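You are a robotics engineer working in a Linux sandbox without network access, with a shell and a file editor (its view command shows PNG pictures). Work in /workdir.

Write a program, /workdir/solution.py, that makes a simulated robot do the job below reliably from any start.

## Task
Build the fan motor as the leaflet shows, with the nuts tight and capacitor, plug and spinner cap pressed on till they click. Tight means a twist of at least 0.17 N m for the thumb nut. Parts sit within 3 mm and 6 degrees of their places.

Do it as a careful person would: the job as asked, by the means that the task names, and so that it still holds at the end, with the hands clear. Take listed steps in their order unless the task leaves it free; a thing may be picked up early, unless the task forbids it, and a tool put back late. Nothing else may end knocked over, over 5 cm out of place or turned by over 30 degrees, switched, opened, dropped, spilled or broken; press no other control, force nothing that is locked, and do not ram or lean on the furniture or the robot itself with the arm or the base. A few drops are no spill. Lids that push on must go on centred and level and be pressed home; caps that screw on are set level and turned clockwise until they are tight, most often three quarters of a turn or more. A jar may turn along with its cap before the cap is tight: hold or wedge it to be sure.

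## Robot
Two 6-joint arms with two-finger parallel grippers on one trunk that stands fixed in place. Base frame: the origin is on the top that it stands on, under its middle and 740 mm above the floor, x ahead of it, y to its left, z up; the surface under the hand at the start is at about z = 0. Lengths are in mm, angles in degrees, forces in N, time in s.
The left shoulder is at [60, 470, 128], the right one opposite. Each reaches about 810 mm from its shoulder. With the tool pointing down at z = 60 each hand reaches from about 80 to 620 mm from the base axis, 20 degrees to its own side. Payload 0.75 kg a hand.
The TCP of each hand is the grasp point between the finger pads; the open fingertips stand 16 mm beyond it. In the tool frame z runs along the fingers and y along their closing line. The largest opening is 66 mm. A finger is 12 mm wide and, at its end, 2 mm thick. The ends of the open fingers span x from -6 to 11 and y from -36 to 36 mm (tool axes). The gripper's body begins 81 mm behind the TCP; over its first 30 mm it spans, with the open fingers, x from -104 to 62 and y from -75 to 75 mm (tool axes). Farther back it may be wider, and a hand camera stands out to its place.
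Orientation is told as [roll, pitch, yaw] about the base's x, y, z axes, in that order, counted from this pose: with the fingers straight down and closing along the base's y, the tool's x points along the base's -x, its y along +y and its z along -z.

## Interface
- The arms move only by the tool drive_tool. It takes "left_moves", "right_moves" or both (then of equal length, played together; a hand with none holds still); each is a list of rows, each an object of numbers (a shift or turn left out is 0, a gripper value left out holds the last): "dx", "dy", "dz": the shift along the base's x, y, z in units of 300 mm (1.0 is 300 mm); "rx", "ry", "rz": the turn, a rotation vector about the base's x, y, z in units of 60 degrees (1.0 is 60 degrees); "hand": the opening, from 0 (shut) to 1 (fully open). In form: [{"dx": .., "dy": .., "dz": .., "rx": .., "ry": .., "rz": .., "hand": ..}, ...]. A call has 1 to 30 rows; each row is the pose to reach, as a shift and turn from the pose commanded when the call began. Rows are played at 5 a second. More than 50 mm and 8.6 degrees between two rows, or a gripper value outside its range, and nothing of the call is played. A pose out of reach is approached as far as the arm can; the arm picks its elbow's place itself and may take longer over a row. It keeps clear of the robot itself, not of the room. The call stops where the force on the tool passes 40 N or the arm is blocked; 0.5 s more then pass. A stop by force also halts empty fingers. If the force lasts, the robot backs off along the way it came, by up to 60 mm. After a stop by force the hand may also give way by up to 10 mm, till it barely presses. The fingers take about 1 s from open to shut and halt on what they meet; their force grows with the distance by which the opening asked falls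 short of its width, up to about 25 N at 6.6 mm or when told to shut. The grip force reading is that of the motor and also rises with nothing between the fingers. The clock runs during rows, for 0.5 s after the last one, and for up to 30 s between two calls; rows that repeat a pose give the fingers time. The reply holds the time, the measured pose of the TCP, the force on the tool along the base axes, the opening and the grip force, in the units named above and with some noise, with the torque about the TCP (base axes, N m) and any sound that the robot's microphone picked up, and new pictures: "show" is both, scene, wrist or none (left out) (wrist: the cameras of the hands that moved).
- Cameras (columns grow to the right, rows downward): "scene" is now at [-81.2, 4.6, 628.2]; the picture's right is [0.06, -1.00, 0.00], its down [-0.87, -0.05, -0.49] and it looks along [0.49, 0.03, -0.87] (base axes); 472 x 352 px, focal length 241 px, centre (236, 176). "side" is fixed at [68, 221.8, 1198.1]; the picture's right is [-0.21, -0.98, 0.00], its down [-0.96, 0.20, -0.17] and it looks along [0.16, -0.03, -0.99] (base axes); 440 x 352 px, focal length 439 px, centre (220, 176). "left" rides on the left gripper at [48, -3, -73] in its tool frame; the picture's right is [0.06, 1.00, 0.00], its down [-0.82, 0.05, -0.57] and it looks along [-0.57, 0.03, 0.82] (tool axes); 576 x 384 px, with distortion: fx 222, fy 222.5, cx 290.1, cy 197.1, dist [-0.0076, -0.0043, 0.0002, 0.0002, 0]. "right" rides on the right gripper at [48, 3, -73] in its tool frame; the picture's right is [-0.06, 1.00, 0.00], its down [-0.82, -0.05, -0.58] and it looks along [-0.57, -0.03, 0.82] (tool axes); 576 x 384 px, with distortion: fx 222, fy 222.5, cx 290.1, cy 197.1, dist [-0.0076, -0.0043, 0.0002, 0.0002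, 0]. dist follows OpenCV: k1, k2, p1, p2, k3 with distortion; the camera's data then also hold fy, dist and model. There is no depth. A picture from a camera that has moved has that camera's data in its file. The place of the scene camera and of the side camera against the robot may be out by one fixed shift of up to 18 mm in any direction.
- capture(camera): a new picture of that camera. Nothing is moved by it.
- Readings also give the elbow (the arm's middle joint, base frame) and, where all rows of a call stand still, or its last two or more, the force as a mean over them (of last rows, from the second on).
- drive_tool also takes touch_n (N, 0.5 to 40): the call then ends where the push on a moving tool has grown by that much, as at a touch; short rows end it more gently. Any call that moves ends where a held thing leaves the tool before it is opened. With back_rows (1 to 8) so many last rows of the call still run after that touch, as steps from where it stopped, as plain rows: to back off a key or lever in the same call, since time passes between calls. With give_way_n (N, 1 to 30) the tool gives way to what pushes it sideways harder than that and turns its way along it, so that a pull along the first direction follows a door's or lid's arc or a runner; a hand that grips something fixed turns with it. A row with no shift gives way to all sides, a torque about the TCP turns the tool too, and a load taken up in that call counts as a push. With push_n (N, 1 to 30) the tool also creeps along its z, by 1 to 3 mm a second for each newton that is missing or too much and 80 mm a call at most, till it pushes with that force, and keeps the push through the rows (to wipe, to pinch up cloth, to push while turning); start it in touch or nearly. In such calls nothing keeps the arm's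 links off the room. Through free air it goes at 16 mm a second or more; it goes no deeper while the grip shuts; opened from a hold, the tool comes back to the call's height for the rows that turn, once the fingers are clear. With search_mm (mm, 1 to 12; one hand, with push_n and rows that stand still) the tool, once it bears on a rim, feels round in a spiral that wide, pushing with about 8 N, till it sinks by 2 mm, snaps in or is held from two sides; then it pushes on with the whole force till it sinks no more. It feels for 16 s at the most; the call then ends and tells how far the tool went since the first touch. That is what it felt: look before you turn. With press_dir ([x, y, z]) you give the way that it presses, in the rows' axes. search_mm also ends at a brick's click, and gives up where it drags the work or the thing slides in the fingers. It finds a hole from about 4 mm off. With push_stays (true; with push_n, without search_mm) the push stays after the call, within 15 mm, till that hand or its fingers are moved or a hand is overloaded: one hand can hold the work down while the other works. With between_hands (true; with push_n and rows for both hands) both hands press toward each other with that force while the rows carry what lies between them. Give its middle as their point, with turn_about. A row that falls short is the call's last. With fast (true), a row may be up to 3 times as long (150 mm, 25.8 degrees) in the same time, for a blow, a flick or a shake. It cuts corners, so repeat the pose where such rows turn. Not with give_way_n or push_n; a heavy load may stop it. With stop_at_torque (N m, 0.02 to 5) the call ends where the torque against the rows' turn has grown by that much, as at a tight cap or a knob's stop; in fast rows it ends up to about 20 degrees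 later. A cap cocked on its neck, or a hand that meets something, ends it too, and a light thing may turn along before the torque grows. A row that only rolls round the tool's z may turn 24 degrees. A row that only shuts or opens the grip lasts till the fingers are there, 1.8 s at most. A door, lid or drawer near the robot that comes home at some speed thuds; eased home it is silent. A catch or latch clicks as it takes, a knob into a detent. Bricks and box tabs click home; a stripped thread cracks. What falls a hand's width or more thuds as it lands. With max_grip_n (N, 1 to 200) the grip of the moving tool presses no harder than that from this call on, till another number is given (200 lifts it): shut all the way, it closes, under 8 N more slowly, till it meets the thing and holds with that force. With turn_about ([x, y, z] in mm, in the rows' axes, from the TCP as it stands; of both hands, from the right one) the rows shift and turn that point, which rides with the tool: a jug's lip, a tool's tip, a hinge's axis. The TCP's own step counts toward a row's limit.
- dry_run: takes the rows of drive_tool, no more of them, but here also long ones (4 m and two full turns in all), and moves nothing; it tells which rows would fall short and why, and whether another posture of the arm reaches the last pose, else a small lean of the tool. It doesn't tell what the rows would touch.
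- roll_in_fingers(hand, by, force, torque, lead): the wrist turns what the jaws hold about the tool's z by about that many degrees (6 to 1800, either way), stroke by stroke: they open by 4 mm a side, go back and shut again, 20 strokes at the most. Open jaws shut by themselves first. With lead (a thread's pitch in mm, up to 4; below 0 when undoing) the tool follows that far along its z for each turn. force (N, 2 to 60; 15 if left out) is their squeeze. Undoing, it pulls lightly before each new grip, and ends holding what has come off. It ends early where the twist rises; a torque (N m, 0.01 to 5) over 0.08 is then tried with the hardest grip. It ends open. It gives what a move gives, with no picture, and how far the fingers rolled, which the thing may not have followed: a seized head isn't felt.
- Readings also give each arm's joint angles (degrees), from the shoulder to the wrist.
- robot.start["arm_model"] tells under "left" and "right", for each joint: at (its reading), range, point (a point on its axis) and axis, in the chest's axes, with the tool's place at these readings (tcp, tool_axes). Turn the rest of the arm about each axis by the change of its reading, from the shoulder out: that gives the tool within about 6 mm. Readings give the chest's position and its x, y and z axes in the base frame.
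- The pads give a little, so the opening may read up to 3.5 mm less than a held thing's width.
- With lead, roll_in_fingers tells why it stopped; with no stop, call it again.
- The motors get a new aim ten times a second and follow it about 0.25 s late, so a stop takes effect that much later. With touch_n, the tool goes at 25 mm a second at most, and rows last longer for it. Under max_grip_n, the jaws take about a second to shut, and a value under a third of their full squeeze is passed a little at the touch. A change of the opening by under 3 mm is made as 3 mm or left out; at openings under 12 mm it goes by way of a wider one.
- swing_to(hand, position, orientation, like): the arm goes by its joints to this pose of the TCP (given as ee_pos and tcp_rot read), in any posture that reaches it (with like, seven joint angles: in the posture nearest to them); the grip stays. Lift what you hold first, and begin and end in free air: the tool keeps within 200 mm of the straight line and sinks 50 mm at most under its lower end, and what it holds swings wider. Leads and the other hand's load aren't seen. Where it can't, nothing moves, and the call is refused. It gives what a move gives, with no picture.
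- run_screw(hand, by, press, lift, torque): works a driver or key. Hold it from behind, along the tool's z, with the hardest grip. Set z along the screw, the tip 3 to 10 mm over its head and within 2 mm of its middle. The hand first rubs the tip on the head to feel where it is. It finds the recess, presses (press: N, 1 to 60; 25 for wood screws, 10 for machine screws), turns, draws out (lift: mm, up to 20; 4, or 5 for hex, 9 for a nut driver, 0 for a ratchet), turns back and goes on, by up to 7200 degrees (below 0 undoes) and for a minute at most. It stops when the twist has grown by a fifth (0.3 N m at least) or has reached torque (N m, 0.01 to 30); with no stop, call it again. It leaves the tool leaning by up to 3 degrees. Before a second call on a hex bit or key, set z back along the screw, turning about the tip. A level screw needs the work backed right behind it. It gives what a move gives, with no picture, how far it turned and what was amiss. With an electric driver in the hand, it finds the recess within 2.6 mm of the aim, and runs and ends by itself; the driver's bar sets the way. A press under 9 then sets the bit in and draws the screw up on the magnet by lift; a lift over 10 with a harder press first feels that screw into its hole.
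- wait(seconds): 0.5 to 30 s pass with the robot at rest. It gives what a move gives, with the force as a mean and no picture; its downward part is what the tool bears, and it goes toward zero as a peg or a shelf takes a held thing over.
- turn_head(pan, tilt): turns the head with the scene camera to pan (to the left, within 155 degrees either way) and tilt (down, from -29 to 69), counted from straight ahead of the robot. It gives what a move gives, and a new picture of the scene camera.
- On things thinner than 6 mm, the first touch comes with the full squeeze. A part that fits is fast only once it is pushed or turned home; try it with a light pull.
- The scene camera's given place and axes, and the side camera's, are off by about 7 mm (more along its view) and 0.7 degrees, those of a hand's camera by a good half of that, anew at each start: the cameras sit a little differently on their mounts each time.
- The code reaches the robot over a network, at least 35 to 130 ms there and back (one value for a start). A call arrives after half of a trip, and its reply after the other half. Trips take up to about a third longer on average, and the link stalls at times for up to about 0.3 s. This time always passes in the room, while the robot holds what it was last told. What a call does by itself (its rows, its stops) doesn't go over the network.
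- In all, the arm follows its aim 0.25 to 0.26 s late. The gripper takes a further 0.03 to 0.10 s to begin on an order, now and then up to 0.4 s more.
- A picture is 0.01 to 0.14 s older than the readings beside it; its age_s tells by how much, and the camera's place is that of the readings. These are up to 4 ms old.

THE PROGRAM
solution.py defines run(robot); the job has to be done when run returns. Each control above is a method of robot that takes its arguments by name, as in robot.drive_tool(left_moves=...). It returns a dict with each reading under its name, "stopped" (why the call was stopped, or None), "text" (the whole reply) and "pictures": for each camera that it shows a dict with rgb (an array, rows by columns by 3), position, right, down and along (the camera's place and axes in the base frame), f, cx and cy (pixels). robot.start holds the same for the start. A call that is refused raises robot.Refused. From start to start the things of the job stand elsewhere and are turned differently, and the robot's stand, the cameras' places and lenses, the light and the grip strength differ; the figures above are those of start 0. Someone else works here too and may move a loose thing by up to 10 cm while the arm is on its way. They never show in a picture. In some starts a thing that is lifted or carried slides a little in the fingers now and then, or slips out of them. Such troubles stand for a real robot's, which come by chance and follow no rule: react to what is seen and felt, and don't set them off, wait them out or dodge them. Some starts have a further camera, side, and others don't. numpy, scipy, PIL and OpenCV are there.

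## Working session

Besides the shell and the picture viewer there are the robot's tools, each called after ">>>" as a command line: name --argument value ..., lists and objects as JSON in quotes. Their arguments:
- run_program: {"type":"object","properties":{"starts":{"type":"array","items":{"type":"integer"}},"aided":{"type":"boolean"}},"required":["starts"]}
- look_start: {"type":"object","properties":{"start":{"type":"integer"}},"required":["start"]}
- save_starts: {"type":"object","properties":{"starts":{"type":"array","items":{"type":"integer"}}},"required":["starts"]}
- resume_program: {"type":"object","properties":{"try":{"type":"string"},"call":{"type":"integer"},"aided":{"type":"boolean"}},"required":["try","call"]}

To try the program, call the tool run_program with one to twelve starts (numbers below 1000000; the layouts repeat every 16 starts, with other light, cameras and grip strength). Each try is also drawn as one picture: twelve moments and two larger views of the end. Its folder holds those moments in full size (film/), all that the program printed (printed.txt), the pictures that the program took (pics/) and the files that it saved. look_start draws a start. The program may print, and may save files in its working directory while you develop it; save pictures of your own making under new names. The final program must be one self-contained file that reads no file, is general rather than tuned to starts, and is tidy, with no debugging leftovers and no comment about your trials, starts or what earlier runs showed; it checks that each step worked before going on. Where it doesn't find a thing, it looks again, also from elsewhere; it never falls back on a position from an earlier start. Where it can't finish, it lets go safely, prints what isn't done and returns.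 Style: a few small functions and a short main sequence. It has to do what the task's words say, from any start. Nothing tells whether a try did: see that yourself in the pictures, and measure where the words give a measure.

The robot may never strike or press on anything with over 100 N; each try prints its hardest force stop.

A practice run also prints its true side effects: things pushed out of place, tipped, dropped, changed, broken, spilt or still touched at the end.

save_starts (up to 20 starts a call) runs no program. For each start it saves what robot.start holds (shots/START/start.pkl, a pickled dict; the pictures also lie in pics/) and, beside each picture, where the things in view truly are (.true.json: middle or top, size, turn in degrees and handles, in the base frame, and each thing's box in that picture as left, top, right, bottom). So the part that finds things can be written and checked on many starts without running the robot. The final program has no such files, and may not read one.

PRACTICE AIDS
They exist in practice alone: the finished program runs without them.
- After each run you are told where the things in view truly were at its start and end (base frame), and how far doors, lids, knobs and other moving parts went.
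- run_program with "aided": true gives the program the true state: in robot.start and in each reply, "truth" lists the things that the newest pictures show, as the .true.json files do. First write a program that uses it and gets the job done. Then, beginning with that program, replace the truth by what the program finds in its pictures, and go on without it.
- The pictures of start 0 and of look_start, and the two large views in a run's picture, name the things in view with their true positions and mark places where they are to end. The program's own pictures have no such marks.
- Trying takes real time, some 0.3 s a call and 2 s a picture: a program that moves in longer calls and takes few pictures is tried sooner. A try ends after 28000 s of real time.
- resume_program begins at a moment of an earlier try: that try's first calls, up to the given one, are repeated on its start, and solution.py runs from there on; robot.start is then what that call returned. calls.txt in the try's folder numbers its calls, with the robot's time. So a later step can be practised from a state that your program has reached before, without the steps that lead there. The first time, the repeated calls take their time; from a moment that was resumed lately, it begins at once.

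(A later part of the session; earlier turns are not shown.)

View /workdir/view/a.png

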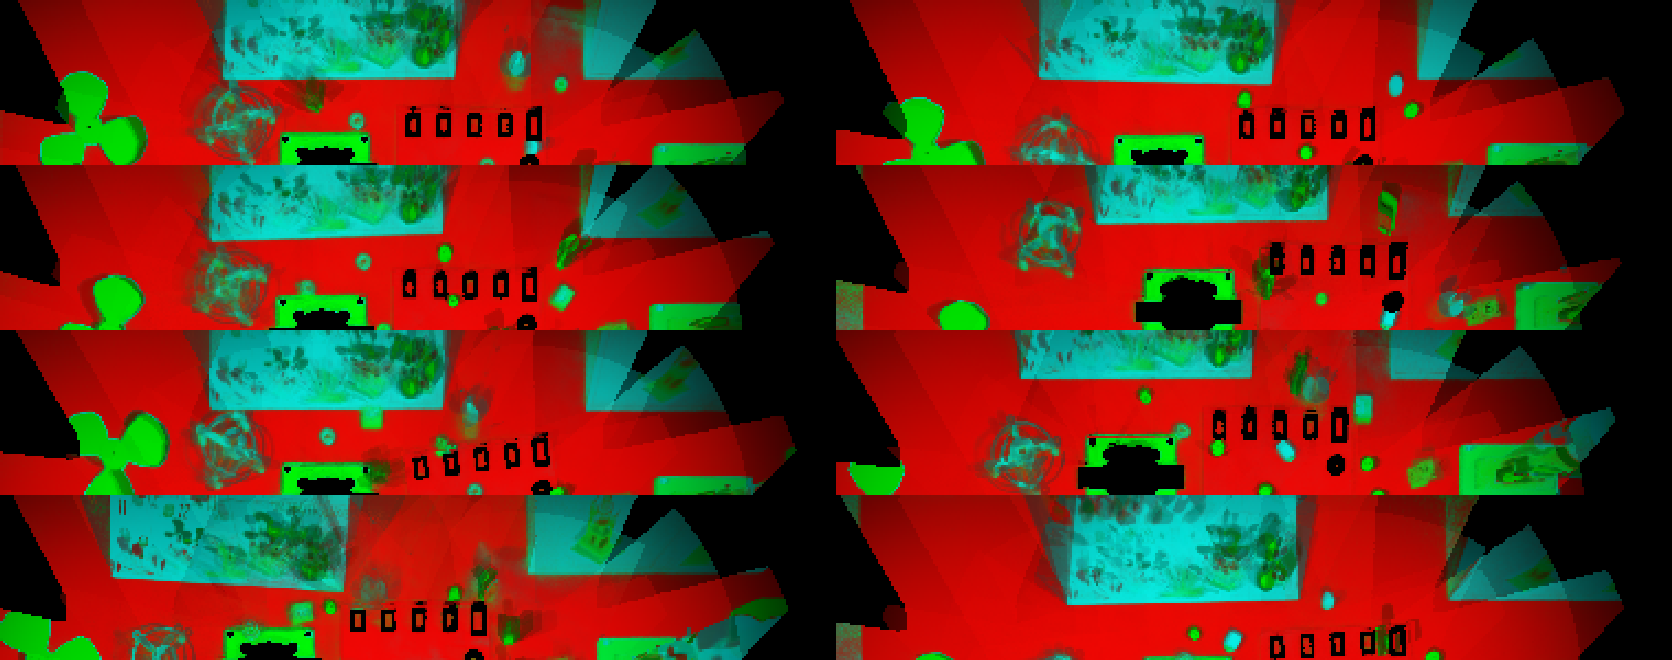

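```bash
cd /workdir; ls; wc -l src/*.py; ls tools exp
```

```text
exp
pics
runs
shots
solution.py
src
src_old1
src_old2
src_old3
src_old4
start0
tools
view
  106 src/a_geom.py
  186 src/b_solid.py
  146 src/c_models.py
  183 src/d_arm.py
  243 src/e_view.py
  231 src/f_find.py
   68 src/g_calibrate.py
  142 src/h_plan.py
  166 src/i_bench.py
  149 src/j_handle.py
  145 src/k_build.py
 1765 total
exp:
e1.py
e2.py
e3.py
e4.py
e5.py
e6.py
e7.py
e8.py
e9.py
lib0.py

tools:
an1.py
an2.py
an3.py
an4.py
cal0.py
cal1.py
cal2.py
cal3.py
calls.py
det1.py
det2.py
dev.py
devlog.py
dm.py
dry.py
ed.py
f1.py
f2.py
f3.py
f4.py
f_arm.py
f_base.py
f_base2.py
f_base3.py
f_base4.py
f_fing.py
fake.py
gt.py
hb.py
ins.sh
inv.py
invall.sh
ip.py
jf.py
jf2.py
jf3.py
kin.py
logs.py
m_base.py
m_board.py
m_board2.py
m_board3.py
m_fing.py
m_parts.py
m_pole.py
mk.sh
mont.py
occ.py
paint.py
ph.py
pv.py
q1.py
q2.py
q3.py
q4.py
rp.py
shots.py
show.py
sl.sh
sv.py
t1.py
t2.py
t3.py
t4.py
t5.py
t6.py
t7.py
t8.py
t9.py
tcal.py
trims.py
vis0.py
```

```bash
cd /workdir; cat src/a_geom.py src/b_solid.py src/c_models.py src/d_arm.py
```

```text
"""Builds the fan motor of the leaflet.

Parts are found by fitting solid models to the pictures of the hand cameras. The motor's base, which is
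fixed, is the reference that corrects what the arms read. Poses are 4 x 4 matrices, lengths in mm.
"""
import collections
import itertools

import cv2
import numpy as np
from scipy.spatial import ConvexHull
from scipy.spatial.transform import Rotation
from scipy.stats import theilslopes


class Unfinished(Exception):
    """The job can't go on; the message says why."""


class Mishap(Exception):
    """A step went wrong in a way that allows another try. If a part went missing, the spot is where it last was."""

    def __init__(self, message, spot=None):
        super().__init__(message)
        self.spot = spot


# ---------------------------------------------------------------- poses

X, Y, Z = np.eye(3)


def turn(axis, degrees):
    """The pose that turns about an axis through the origin."""
    return pose(cv2.Rodrigues(np.radians(degrees) * np.asarray(axis, float))[0])


def shift(x=0.0, y=0.0, z=0.0):
    return pose(position=(x, y, z))


def pose(rotation=np.eye(3), position=(0, 0, 0)):
    """One pose, or a stack of them."""
    result = np.zeros(np.broadcast_shapes(np.shape(rotation)[:-2], np.shape(position)[:-1]) + (4, 4))
    result[..., :3, :3], result[..., :3, 3], result[..., 3, 3] = rotation, position, 1
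    return result


def inverse(p):
    return pose(p[:3, :3].T, -p[:3, :3].T @ p[:3, 3])


def apply(p, points):
    """Points moved by a pose, or by each pose of a stack."""
    moved = np.asarray(points) @ np.swapaxes(p[..., :3, :3], -1, -2)
    return moved + (p[..., None, :3, 3] if moved.ndim == p.ndim > 2 else p[..., :3, 3])


def unit(v):
    return v / (np.linalg.norm(v, axis=-1, keepdims=True) + 1e-12)


def nudged(p, step):
    """The pose shifted by step[:3] and turned about its own origin by step[3:] (radians), in the outer axes."""
    return pose(cv2.Rodrigues(np.array(step[3:], float))[0] @ p[:3, :3], p[:3, 3] + step[:3])


def difference(a, b):
    """The step that nudges pose b to pose a."""
    return np.r_[a[:3, 3] - b[:3, 3], Rotation.from_matrix(a[:3, :3] @ b[:3, :3].T).as_rotvec()]


def twist(points, axes, at):
    """How a pose at a place moves for a turn about each of these axes."""
    return np.r_[np.cross(axes, at - points).T, axes.T]


def angle_between(a, b):
    return np.degrees(np.arccos(np.clip(unit(a) @ unit(b), -1, 1)))


def stiffness(mm, degrees, axes=np.eye(4), lever=(0, 0, 0)):
    """The information matrix of a pose that is known to so many mm and degrees, along each of these axes or all.
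    The lever leads from the pose's origin to the point that this is said of."""
    both = np.kron(np.eye(2), axes[:3, :3])
    both[3:, :3] = np.cross(lever, axes[:3, :3].T).T
    return both * np.r_[np.ones(3) * mm, np.radians(np.ones(3) * degrees)] ** -2.0 @ both.T


def aimed(eye, target):
    """A pose at the eye with its z toward the target."""
    along = unit(target - eye)
    right = unit(np.cross(along, np.eye(3)[np.abs(along).argmin()]))
    return pose(np.c_[right, np.cross(along, right), along], eye)


def spread_directions(count):
    z = (np.arange(count) + 0.5) * 2 / count - 1
    angle = np.arange(count) * np.pi * (3 - np.sqrt(5))
    return np.c_[np.c_[np.cos(angle), np.sin(angle)] * np.sqrt(1 - z * z)[:, None], z]


def onto(a, b):
    """The shortest turn that brings one direction onto another."""
    axis = np.cross(a, b)
    return turn(unit(axis) if np.linalg.norm(axis) > 1e-6 else aimed(0 * a, a)[:3, 0], angle_between(a, b))

# ---------------------------------------------------------------- solid models

# Lightness, blueness and purpleness against the table's colour (see View.colours), then how widely each varies.
COLOURS = {
    'table': (-0.05, -0.01, 0.0, 0.35, 0.045, 0.022),
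    'wood': (0.16, 0.03, 0.01, 0.25, 0.04, 0.022),
    'grey': (0.18, 0.24, 0.0, 0.33, 0.05, 0.022),
    'steel': (-0.06, 0.2, 0.01, 0.4, 0.1, 0.022),
    'plate': (-0.27, 0.4, 0.0, 0.33, 0.06, 0.025),
    'white': (0.43, 0.22, 0.0, 0.29, 0.07, 0.022),
    'black': (-0.7, 0.22, 0.02, 0.46, 0.08, 0.027),
    'iron': (-0.55, 0.1, 0.02, 0.4, 0.1, 0.027),
    'brass': (-0.3, -0.49, -0.2, 0.55, 0.23, 0.08),
    'yellow': (-0.05, -0.56, -0.33, 0.45, 0.19, 0.1),
    'red': (-0.25, -0.27, 0.59, 0.46, 0.12, 0.14),
    'copper': (-0.6, -0.69, 0.32, 0.4, 0.21, 0.12),
    'blue': (-0.1, 0.77, -0.2, 0.3, 0.1, 0.12),
}
PAINT = {name: number for number, name in enumerate(COLOURS)}
DIRECTIONS = spread_directions(140)
SKETCH = 64
RANDOM = np.random.default_rng(0)


def loft(loops, paint):
    """A skin over closed loops of equal length (anticlockwise, from below outward and up), with a paint per band."""
    loops = np.array(loops, float)
    return [(loops, [paint] * (len(loops) - 1) if isinstance(paint, str) else paint)]


def ring(radius, z, n=24):
    a = 2 * np.pi * (np.arange(n) + 0.5) / n
    return np.c_[np.c_[np.cos(a), np.sin(a)] * radius / np.cos(np.pi / n), np.full(n, z)]


def lathe(profile, paint, n=24):
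    return loft([ring(r, z, n) for r, z in profile], paint)


def tube(inner, outer, z0, z1, paint, n=24):
    return lathe([(inner, z0), (outer, z0), (outer, z1), (inner, z1)] + ([(inner, z0)] if inner else []), paint, n)


def wall(inner, outer, z0, z1, paint):
    """An upright wall between two outlines."""
    return loft([np.c_[o, np.full(len(o), z)] for o, z in
                 ((inner, z0), (outer, z0), (outer, z1), (inner, z1), (inner, z0))], paint)


def prism(outline, z0, z1, paint):
    middle = np.tile(np.mean(outline, axis=0), (len(outline), 1))
    return wall(middle, outline, z0, z1, paint)


def strip(outer, inner, z0, z1, paint):
    """An upright wall between two open lines that run anticlockwise."""
    loops = np.array([((*i, z0), (*i, z1), (*o, z1), (*o, z0)) for o, i in zip(outer, inner)], float)
    return loft([0 * loops[0] + loops[0].mean(axis=0), *loops, 0 * loops[-1] + loops[-1].mean(axis=0)], paint)


def rectangle(x0, x1, y0, y1):
    return np.array([(x0, y0), (x1, y0), (x1, y1), (x0, y1)], float)


def box(x0, x1, y0, y1, z0, z1, paint):
    return prism(rectangle(x0, x1, y0, y1), z0, z1, paint)


def placed(skins, *poses):
    return [(apply(p, loops), paints) for p in poses for loops, paints in skins]


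def cast(points, triangles, camera):
    """For the ray from a camera to each point: the point's distance over that of the first triangle met (0 if
    there is none), and which triangle that is."""
    ratio, which = np.zeros(len(points)), np.zeros(len(points), int)
    rays, corners = apply(inverse(camera), points), apply(inverse(camera), triangles)
    if not len(corners) or not len(points):
        return ratio, which
    spots, flat = rays[:, :2] / rays[:, 2:].clip(1), corners[..., :2] / corners[..., 2:].clip(1)
    low, high = flat.min(axis=1), flat.max(axis=1)
    a, b, c = corners.transpose(1, 0, 2)
    weights = np.stack([np.cross(b, c), np.cross(c, a), np.cross(a, b)])
    weights /= np.sum(weights[0] * a, axis=1)[:, None]
    count = int(np.sqrt(len(points) / 70)) + 1
    for column in np.array_split(np.argsort(spots[:, 0]), count):
        for tile in np.array_split(column[np.argsort(spots[column, 1])], count):
            near = np.flatnonzero(np.all((high >= spots[tile].min(axis=0)) & (low <= spots[tile].max(axis=0)), axis=1))
            if len(near):
                share = weights[:, near] @ rays[tile].T
                met = share.sum(axis=0) * (share.min(axis=0) > -1e-6)
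                ratio[tile], which[tile] = met.max(axis=0), near[met.argmax(axis=0)]
    return ratio, which


def hidden(points, triangles, camera):
    return (cast(points, triangles, camera)[0] - 1) * np.linalg.norm(points - camera[:3, 3], axis=1) > 0.6


class Solid:
    """The painted triangles of a thing, and points along its edges, about so many mm apart."""

    def __init__(self, skins, spacing=1.5):
        triangles, edges, paints = [], [], []
        for loops, names in skins:
            a, d = loops[:-1], loops[1:]
            b, c = np.roll(a, -1, axis=1), np.roll(d, -1, axis=1)
            paint = np.repeat([[PAINT[name]] for name in names], loops.shape[1], axis=1)
            triangles += [np.stack(t, axis=2).reshape(-1, 3, 3) for t in ((a, b, c), (a, c, d))]
            paints += [paint.ravel()] * 2
            face = np.dstack([unit(np.cross(c - a, d - b)), paint])
            edges.append(np.dstack([d, a, face, np.roll(face, 1, axis=1)]).reshape(-1, 14))
            first = 0 if np.allclose(loops[0], loops[-1]) else 1
            edges.append(np.dstack([a, b, face, np.roll(face, 1, axis=0)])[first:].reshape(-1, 14))
        triangles = np.concatenate(triangles)
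        areas = np.cross(triangles[:, 1] - triangles[:, 0], triangles[:, 2] - triangles[:, 0]) / 2
        real = np.linalg.norm(areas, axis=1) > 1e-3
        self.triangles, self.areas, self.paints = triangles[real], areas[real], np.concatenate(paints)[real]
        self.corners = np.unique(self.triangles.reshape(-1, 3).round(3), axis=0)
        self.middle = (self.corners.min(axis=0) + self.corners.max(axis=0)) / 2
        self.radius = np.linalg.norm(self.corners - self.middle, axis=1).max()
        self.sample_edges(np.concatenate(edges), spacing)
        self.sketches = {}

    def sample_edges(self, edges, spacing):
        """Each edge is given as its two ends, then the normal and paint of the face to its left and to its right."""
        length = np.linalg.norm(edges[:, 3:6] - edges[:, :3], axis=1)
        bend = np.sum(edges[:, 6:9] * edges[:, 10:13], axis=1)
        repainted = edges[:, 9] != edges[:, 13]
        faced = np.minimum(np.abs(edges[:, 6:9]).sum(1), np.abs(edges[:, 10:13]).sum(1)) > 0.5
        counts = np.rint(length / spacing).clip(1).astype(int) * ((length > 0.2) & faced & ((bend < 0.9995) | repainted))
        which = np.repeat(np.arange(len(edges)), counts)
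        along = np.concatenate([(np.arange(n) + 0.5) / n for n in counts if n])[:, None]
        edges = edges[which]
        self.points = edges[:, :3] * (1 - along) + edges[:, 3:6] * along
        self.tangents = (edges[:, 3:6] - edges[:, :3]) / counts[which, None]
        self.sides = np.stack([edges[:, 6:9], edges[:, 10:13]], axis=1)
        self.side_paints = edges[:, [9, 13]].astype(int)
        self.sharp = ((bend < 0.8) | repainted)[which]

    def front(self, at, eye):
        """Which triangles face the eye when the solid lies at this pose."""
        return np.sum(self.areas * (apply(inverse(at), eye) - self.triangles[:, 0]), axis=1) > 1e-3

    def facing(self, at, eye):
        return apply(at, self.triangles[self.front(at, eye)])

    def outline(self, at, camera, others=()):
        """The edge points that make lines in a camera's picture, and the paints to their left and right (-1 for
        whatever lies behind). Others are pairs of solid and pose that may hide it."""
        eye = camera[:3, 3]
        front = np.einsum('nij,nj->ni', self.sides, apply(inverse(at), eye) - self.points) > 0
        index = np.flatnonzero((front[:, 0] != front[:, 1]) | (self.sharp & front[:, 0]))
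        cover = np.concatenate([solid.facing(where, eye) for solid, where in [(self, at), *others]])
        index = index[~hidden(apply(at, self.points[index]), cover, camera)]
        return index, np.where(front, self.side_paints, -1)[index]

    def scatter(self, weights, count):
        """Points on the triangles, as many on each as its weight asks, and the triangle of each."""
        which = evenly(weights, count)
        return np.einsum('ni,nij->nj', RANDOM.dirichlet([1, 1, 1], count), self.triangles[which]), which

    def sketch(self, direction):
        """What shows from one of the DIRECTIONS: points on edges, their tangents, points on faces, the paints of
        these, then the length of the edges and the area of the faces."""
        if direction not in self.sketches:
            toward = DIRECTIONS[direction]
            camera = aimed(self.middle + toward * (150 + self.radius), self.middle)
            index, paints = self.outline(np.eye(4), camera)
            lengths = np.linalg.norm(np.cross(self.tangents[index], toward), axis=1)
            lengths *= np.where(paints[:, 0] == paints[:, 1], 0.5, 1)
            index = index[evenly(lengths, SKETCH)]
            areas = (self.areas @ toward).clip(0)
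            spots, which = self.scatter(areas, 3 * SKETCH)
            seen = ~hidden(spots, self.facing(np.eye(4), camera[:3, 3]), camera)
            kept = evenly(seen, SKETCH)
            self.sketches[direction] = (np.float32([self.points[index], self.tangents[index], spots[kept]]),
                                        self.paints[which[kept]], (lengths.sum(), areas.sum() * seen.mean()))
        return self.sketches[direction]


def evenly(weights, count):
    """So many indices, each about as often as its weight asks."""
    total = np.cumsum(weights)
    return np.searchsorted(total, (np.arange(count) + 0.5) / count * total[-1])


# ---------------------------------------------------------------- the things, upright and with their foot at the origin

QUARTERS = [turn(Z, angle) for angle in (0, 90, 180, 270)]
STUD = 41.72


def polygon(apothem, sides, count, phase=0.0):
    """A regular polygon as so many points, evenly spread in angle."""
    a = 2 * np.pi * np.arange(count) / count
    off_middle = (a - np.radians(phase) + np.pi / sides) % (2 * np.pi / sides) - np.pi / sides
    return np.c_[np.cos(a), np.sin(a)] * (apothem / np.cos(off_middle))[:, None]


def frame(x, y, rim, z0, z1, paint):
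    """A rectangular wall around a hollow of these half widths."""
    return wall(rectangle(-x, x, -y, y), rectangle(-x - rim, x + rim, -y - rim, y + rim), z0, z1, paint)


def base_model():
    outer, inner = polygon(50.9, 12, 48, 15), polygon(39.9, 8, 48)
    loops = ((0 * outer, 17.6), (outer, 17.6), (outer, 40.1), (inner, 40.1), (inner, 24.1), (0 * inner, 24.1))
    stud = tube(0, 8.5, 10, 40.3, 'grey', 16) + tube(0, 2.9, 40.3, 108, 'steel', 12)
    bolt = prism(polygon(4.2, 6, 6, 30), 10, 13, 'steel')
    return (box(-75, 75, -80, 80, 0, 10, 'plate') + loft([np.c_[o, np.full(48, z)] for o, z in loops], 'grey')
            + tube(15.6, 17.8, 24.1, 28.1, 'grey') + placed(placed(stud, shift(STUD, STUD)), *QUARTERS)
            + placed(frame(12.3, 6.3, 2.8, 24.1, 33.1, 'white'), shift(y=85)) + box(-18, 18, 50, 98, 19, 24.1, 'grey')
            + placed(frame(19.5, 8.6, 2.1, 24.1, 32.6, 'black'), shift(y=-85)) + box(-21.8, 21.8, -98, -50, 19, 24.1, 'grey')
            + placed(bolt, *[shift(x, y) for x in (-66.2, 66.2) for y in (-71.1, 71.1)]))


def board_model():
    pockets = placed(frame(15, 7.5, 3.7, 12, 19.6, 'wood'), *[shift(91, 106.3 - 55.5 * n) for n in range(4)])
    return (box(-117, 117, -135.2, 135.2, 0, 12, 'wood') + placed(tube(5.6, 15.8, 12, 21.5, 'wood'), shift(21.3, -105.6))
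            + pockets + placed(frame(20, 8.7, 3.7, 12, 19.6, 'wood'), shift(90, -112.8)))
< truncated lines 329-356 >
...20.4, 44.2), (19.6, 44.8), (18.6, 45), (4.9, 45)]
    shaft = [(4.9, 92.6), (4, 92.6), (4, 141), (3.7, 141.6), (3, 142), (0, 142)]
    return lathe([(0, 0), (4.9, 0), *body, *shaft], ['steel'] * 4 + ['iron'] + ['grey'] * 5 + ['steel'] * 6)


def bearing_model():
    profile = [(5.1, 0), (8.1, 0), (12.55, 0), (15, 0), (15, 9), (12.55, 9), (8.1, 9), (5.5, 9), (5.1, 0)]
    return lathe(profile, ['steel', 'black', 'steel', 'steel'] * 2, 32)


def shield_model():
    hub = lathe([(7.8, 30.9), (15.4, 30.9), (15.4, 22.3), (19.9, 22.3), (19.9, 39), (7.8, 39), (7.8, 30.9)], 'grey', 32)
    arm = box(19.4, 51.7, -4.7, 4.7, 25.6, 30.7, 'grey') + placed(tube(3.35, 7.8, 0, 31.1, 'grey', 20), shift(59))
    return hub + tube(47.9, 52.2, 25.3, 30.6, 'grey', 48) + placed(placed(arm, turn(Z, 45)), *QUARTERS)


def nut_model():
    return lathe([(3.2, 0), (6, 0), (6, 4.5), (11.5, 4.5), (11.5, 14.6), (3.2, 14.6), (3.2, 0)], 'brass')


def plug_model():
    wire = [apply(shift(7.4 * np.cos(a), 0, 28 + 6.9 * np.sin(a)) @ turn(Y, -np.degrees(a)) @ turn(X, 90), ring(1, 0, 8))
            for a in np.linspace(0, np.pi, 7)]
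    return box(-12, 12, -5.8, 5.8, 0, 28, 'white') + loft(wire, 'blue')


def capacitor_model():
    label = box(-15.5, 15.5, 7.8, 7.9, 20.5, 26.5, 'steel')
    return box(-19, 19, -7.8, 7.8, 0, 30, 'black') + placed(label, QUARTERS[0], QUARTERS[2])


def impeller_model():
    half = np.array([(18.7, 10.4, 8), (41.3, 30, 9), (65.5, 43, 9), (79.7, 39, 6.5), (97.3, 15.3, 2.3)])
    edge = np.r_[half * [1, -1, -1], half[::-1]] + 13 * Z
    spine = edge * [0.99, 0, 0] + 13 * Z
    blade = loft([spine - Z, edge - Z, edge + Z, spine + Z], 'blue')
    return tube(4.1, 20.3, 0, 25.5, 'blue', 32) + placed(blade, *[turn(Z, a) for a in (0, 120, 240)])


def cap_model():
    return lathe([(0, 12), (4, 12), (4, 0), (13, 0), (13, 12), (11.7, 18), (6.2, 23), (0, 23)], 'white')


def finger_corners(gap):
    """The corners of the convex pieces that make up both fingers, in the tool's axes."""
    sections = ((16, -1.6, 8.1, 0, 1.8), (-30, -18.2, 21, 4.6, 18.4), (-55, -27, 28, 7, 27),
                (-48, -20, 24, 6, 42), (-70, -28, 31, 7, 42))
    loops = [np.c_[rectangle(*section[1:]) + (0, gap / 2), np.full(4, section[0])] for section in sections]
    return [np.concatenate(piece) * [1, side, 1] for piece in (loops[:3], loops[3:]) for side in (1, -1)]


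FINGER = Solid([skin for corners in finger_corners(0)[::2] for skin in loft(corners.reshape(-1, 4, 3)[::-1], 'black')], 50)


class Kind(Solid):
    """A kind of thing. It looks the same after so many turns about its axis, and some kinds upside down as well.
    It can rest with each of the given directions pointing down. A mass is given, in kg, where it matters."""

    def __init__(self, name, skins, turns=1, flips=False, rests=(-Z,), spacing=1.5, mass=0.0):
        super().__init__(skins, spacing)
        self.name, self.round, self.mass = name, turns == ROUND, mass
        over = shift(*self.middle * Z) @ turn(X, 180) @ shift(*-self.middle * Z)
        self.alike = np.array([turn(Z, 360 * n / turns) @ p for p in (np.eye(4), over)[:1 + flips] for n in range(turns)])
        self.downs, self.rests = np.array(rests), [onto(down, -Z) for down in rests]
        self.hull = np.r_[self.corners[ConvexHull(self.corners).vertices], self.points[evenly(np.ones(len(self.points)), 40)]]


ROUND = 24
BASE = Kind('base', base_model(), spacing=3)
BOARD = Kind('board', board_model(), spacing=3)
BEARING = Kind('bearing', bearing_model(), ROUND, True, (-Z, X))
YOKE = Kind('stator yoke', yoke_model(), 4, True, spacing=2, mass=0.55)
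RED_POLE = Kind('red pole', pole_model('red'), rests=(-Z, Z, X, -X, Y, -Y))
YELLOW_POLE = Kind('yellow pole', pole_model('yellow'), rests=(-Z, Z, X, -X, Y, -Y))
ROTOR = Kind('rotor', rotor_model(), ROUND, rests=(-Z, X), spacing=2, mass=0.45)
SPACER = Kind('spacer', tube(5.2, 9, 0, 14, 'brass'), ROUND, True, (-Z, X))
SHIELD = Kind('end shield', shield_model(), 4, rests=(-Z, Z), spacing=2)
NUT = Kind('thumb nut', nut_model(), ROUND, rests=(-Z, Z, X))
PLUG = Kind('plug', plug_model(), 2, rests=(-Z, X, Y))
CAPACITOR = Kind('capacitor', capacitor_model(), 2, rests=(-Z, Z, X, Y))
COLLAR = Kind('drive collar', tube(4.3, 11, 0, 10, 'black'), ROUND, True, (-Z, X))
IMPELLER = Kind('impeller', impeller_model(), 3, True, spacing=3)
CAP = Kind('spinner cap', cap_model(), ROUND, rests=(-Z, Z, X))


# ---------------------------------------------------------------- arms

UPPER_ARM, FOREARM, WRIST_TO_TCP = np.array([59.55, 0, 300]), 300.0, 199.7
JOINT_RANGES = np.array([(-170, 170), (-100, 67), (16, 174), (-150, 150), (10, 123), (-172, 172)])
# Degrees that each joint sags for a mm of lever of the elbow, the wrist, the tool and a load of 1 kg, and degrees
# that it trails unloaded.
SAG = np.array([(0, 0, 0, 0), (7, 14, 11, 20), (0, 11, 3, 11), (0, 0, 21, 50), (0, 0, 21, 50), (0, 0, 0, 0)]) / 1e4
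FRICTION = np.array([0.18, 0.42, 0.25, 0.18, 0.2, 0.25])
SHOULDER = np.eye(6)[1]
FINGERS_DOWN = pose(np.diag([-1.0, 1, -1]))


def read_pose(reply, side):
    angles = Rotation.from_euler('xyz', reply[side + '_tcp_rot'], degrees=True)
    return pose(angles.as_matrix(), reply[side + '_ee_pos']) @ FINGERS_DOWN


def camera_pose(picture):
    u, _, v = np.linalg.svd(np.transpose([picture['right'], picture['down'], picture['along']]))
    return pose(u @ v, picture['position'])


class Arm:
    """One arm. Its joints sag under their commands and trail them as they move, so the commands lead by as much."""

    def __init__(self, robot, side):
        self.robot, self.side, self.sign = robot, side, 1 if side == 'left' else -1
        self.shoulder = np.add(robot.start['arm_model'][side]['point'][1], robot.start['chest position']).round()
        self.offsets, self.white, self.clicked = np.zeros(6), None, False
        self.load, self.held_gap, self.fetched_from, self.shunned = None, 0, None, []
        self.note(robot.start)
        self.lead = self.lead_for(self.joints, 0)
        self.mount = inverse(self.tool) @ camera_pose(robot.start['pictures'][side])

    def note(self, reply):
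        self.reply = reply
        self.joints = self.solve(read_pose(reply, self.side))[0] + self.offsets
        self.gap = reply[self.side + '_finger_gap']
        self.push = reply[self.side + '_ft_force'][2]
        self.clicked |= any(sound in reply.get('heard', '') for sound in ('click', 'snap'))

    @property
    def tool(self):
        return self.chain(self.joints)[0]

    def chain(self, joints):
        """The tool's pose at these joint angles, and a point and a direction of each joint's axis."""
        axes = (-self.sign * Z, Y, Y, -self.sign * X, Y, -self.sign * X)
        links = (0 * X, UPPER_ARM, FOREARM * X, 0 * X, 0 * X, WRIST_TO_TCP * X)
        frame, points, directions = shift(*self.shoulder), [], []
        for angle, axis, link in zip(joints - np.array([0, 0, 90, 0, 0, 0]), axes, links):
            points.append(frame[:3, 3])
            directions.append(frame[:3, :3] @ axis)
            frame = frame @ turn(axis, angle) @ shift(*link)
        return frame @ turn(Y, 90), np.array(points), np.array(directions)

    def solve(self, tools):
        """The joint angles for one tool pose or a stack of them, and how many degrees of range each has to spare."""
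        x, y, z = np.moveaxis(tools[..., :3, 3] - WRIST_TO_TCP * tools[..., :3, 2] - self.shoulder, -1, 0)
        upper, kink = np.linalg.norm(UPPER_ARM), np.arctan2(UPPER_ARM[0], UPPER_ARM[2])
        bend = np.arccos(np.clip((x * x + y * y + z * z - upper ** 2 - FOREARM ** 2) / (2 * upper * FOREARM), -1, 1))
        lean = np.arctan2(np.hypot(x, y), z) - np.arctan2(FOREARM * np.sin(bend), upper + FOREARM * np.cos(bend))
        heading = np.arctan2(y, x)
        forearm = Rotation.from_euler('yz', np.stack([lean + bend - np.pi / 2, heading], -1).reshape(-1, 2))
        m = np.swapaxes(forearm.as_matrix(), 1, 2).reshape(tools[..., :3, :3].shape) @ tools[..., :3, :3]
        joints = np.degrees(np.stack([
            -self.sign * heading, lean - kink, bend + kink, -self.sign * np.arctan2(m[..., 1, 2], -m[..., 2, 2]),
            np.arccos(m[..., 0, 2].clip(-1, 1)), -self.sign * np.arctan2(m[..., 0, 1], -m[..., 0, 0])], -1))
        return joints, np.minimum(joints - JOINT_RANGES[:, 0], JOINT_RANGES[:, 1] - joints).min(axis=-1)

    def line(self, goal, joints):
        """Joint angles along the straight line to a tool pose, from where these joint angles put the tool."""
        start = self.chain(joints)[0]
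        step = difference(goal, start)
        count = int(max(np.linalg.norm(step[:3]) / 20, np.degrees(np.linalg.norm(step[3:])) / 8)) + 1
        path = self.solve(np.array([nudged(start, step * n / count) for n in range(1, count + 1)]))[0]
        return list(np.unwrap(np.r_[[joints], path], period=360, axis=0)[1:])

    def lead_for(self, joints, ways):
        """How far the command lies from these joint angles while each joint moves up (1) or down (-1) or rests (0)."""
        tool, pivots, axes = self.chain(joints)
        load, mass = (apply(tool, self.load.middle), self.load.kind.mass) if self.load else (tool[:3, 3], 0)
        levers = np.cross(axes[:, None], np.array([pivots[2], pivots[3], tool[:3, 3], load]) - pivots[:, None]) @ -Z
        sag = (SAG * levers) @ [1, 1, 1, mass]
        return ways * (FRICTION + 0.45 * np.abs(sag)) - sag

    def within_friction(self, factor):
        return self.lead.clip(self.lead_for(self.joints, -factor), self.lead_for(self.joints, factor))

    def commands(self, path, speed):
        """Joint commands that take the joints along a path at up to so many mm a second, and the way that each
        joint moves last. The first command only takes up the friction."""
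        result, ways = [], np.zeros(6)
        for last, joints in zip([self.joints, *path], path):
            turned = np.where(np.abs(joints - last) > 0.05, np.sign(joints - last), ways)
            if not result or np.any(turned != ways):
                result.append(last + self.lead_for(last, 0.7 * turned))
            ways, gone = turned, difference(self.chain(joints)[0], self.chain(last)[0])
            count = int(max(np.linalg.norm(gone[:3]) / (speed / 5), np.degrees(np.linalg.norm(gone[3:])) / 7.5)) + 1
            result += list(np.linspace(result[-1], joints + self.lead_for(joints, ways), count + 1)[1:])
        return result, ways

    def send(self, commands, opening=None, **options):
        """One call that plays joint commands, or none; tells whether it was stopped."""
        poses = [self.chain(joints - self.offsets)[0] for joints in [self.joints + self.lead, *commands]]
        steps = [difference(goal, poses[0]) / np.repeat([300, np.pi / 3], 3) for goal in poses[1:]]
        rows = [dict(zip(('dx', 'dy', 'dz', 'rx', 'ry', 'rz'), step.tolist())) for step in steps] or [{}, {}]
        if opening is not None:
            rows = [dict(row, hand=min(opening / 66, 1)) for row in rows]
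        command = commands[-1] if len(commands) else self.joints + self.lead
        self.note(self.robot.drive_tool(**{self.side + '_moves': rows}, **options))
        self.lead, stopped = command - self.joints, self.reply['stopped']
        if stopped or 'push_n' in options:
            self.lead = self.lead_for(self.joints, -0.7 * SHOULDER) * ('the measured one' not in (stopped or ''))
        if self.load and self.gap < self.held_gap - 3:
            load, self.load = self.load, None
            raise Mishap(f'the {load.kind.name} slipped out of the fingers', apply(self.tool, load.middle))
        return bool(stopped)

    def drive(self, path, speed=200, touching=False, show='none', **options):
        """Takes the joints along a path and tells whether they were stopped. A move through free air also shows how
        far the commands truly lead."""
        (commands, ways), chunk = self.commands(path, speed), 22
        if 'touch_n' in options:
            self.send([commands.pop(0)])
        commands += commands[-1:] * (show != 'none')
        for first in range(0, len(commands), chunk):
            if self.send(commands[first:first + chunk], show=show if first + chunk >= len(commands) else 'none', **options):
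                return True
        if not touching:
            self.lead += np.where(ways, 0.6 * (self.lead_for(self.joints, ways) - self.lead), 0)
            self.lead = self.within_friction(1.4)
        return False

    def move(self, goal, **options):
        """A straight line to a tool pose."""
        return self.drive(self.line(goal, self.joints), **options)

    def touch(self, goal, force=10, speed=25):
        """A straight line to a tool pose that ends where the hand bears on something; tells whether it does."""
        return self.move(goal, touching=True, touch_n=force, speed=speed)

    def feel(self, goal):
        """Like touch, but a touch only counts if it comes twice in one place, as friction feels much the same."""
        for _ in range(4):
            before = self.tool
            if not self.touch(goal):
                return False
            if np.linalg.norm((self.tool - before)[:3, 3]) < 2.5:
                break
        return True

    def seek(self, way, width, force):
        """Feels for the opening near where the load bears on a rim, and pushes on into it."""
        self.send([], push_n=force, search_mm=width, press_dir=way.tolist())

    def grip(self, opening, **options):
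        self.send([], opening, **options)

    def trim(self, goal, point, tolerance, tries=3):
        """Works off what friction leaves of the way to a tool pose, as seen at a point in the tool's axes. Small
        errors go by the shoulder and the wrist alone, whose moves scatter least."""
        used, scale = [1, 3, 4, 5], np.array([1, 1, 1, 50])
        for number in range(tries):
            tool, pivots, axes = self.chain(self.joints)
            here = apply(tool, point)
            slopes = twist(pivots, axes, here)[[0, 1, 2, 5]][:, used] * scale[:, None]
            step = np.linalg.solve(slopes, np.r_[apply(goal, point) - here, difference(goal, tool)[5]] * scale)
            sizes = np.abs(step) * np.linalg.norm(slopes, axis=0)
            needed = sizes > np.maximum(tolerance * (1 + number / 4), [1, 0, 0, 0])
            log('    trim off', apply(goal, point) - here, 'tilt', difference(goal, tool)[3:] * 57.3, 'lead', self.lead - self.lead_for(self.joints, 0), 'push', self.push)
            if not needed.any():
                return
            if sizes[1:3].max() > 2.5:
                self.move(goal, speed=40)
            else:
                self.drive([self.joints + np.degrees(step * needed) @ np.eye(6)[used]])

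    def dipped(self, joints, mm):
        """The joint angles at which a turn of the shoulder alone has lowered the tool by so many mm."""
        return joints + SHOULDER * np.degrees(mm / np.linalg.norm((self.chain(joints)[0][:3, 3] - self.shoulder)[:2]))
```

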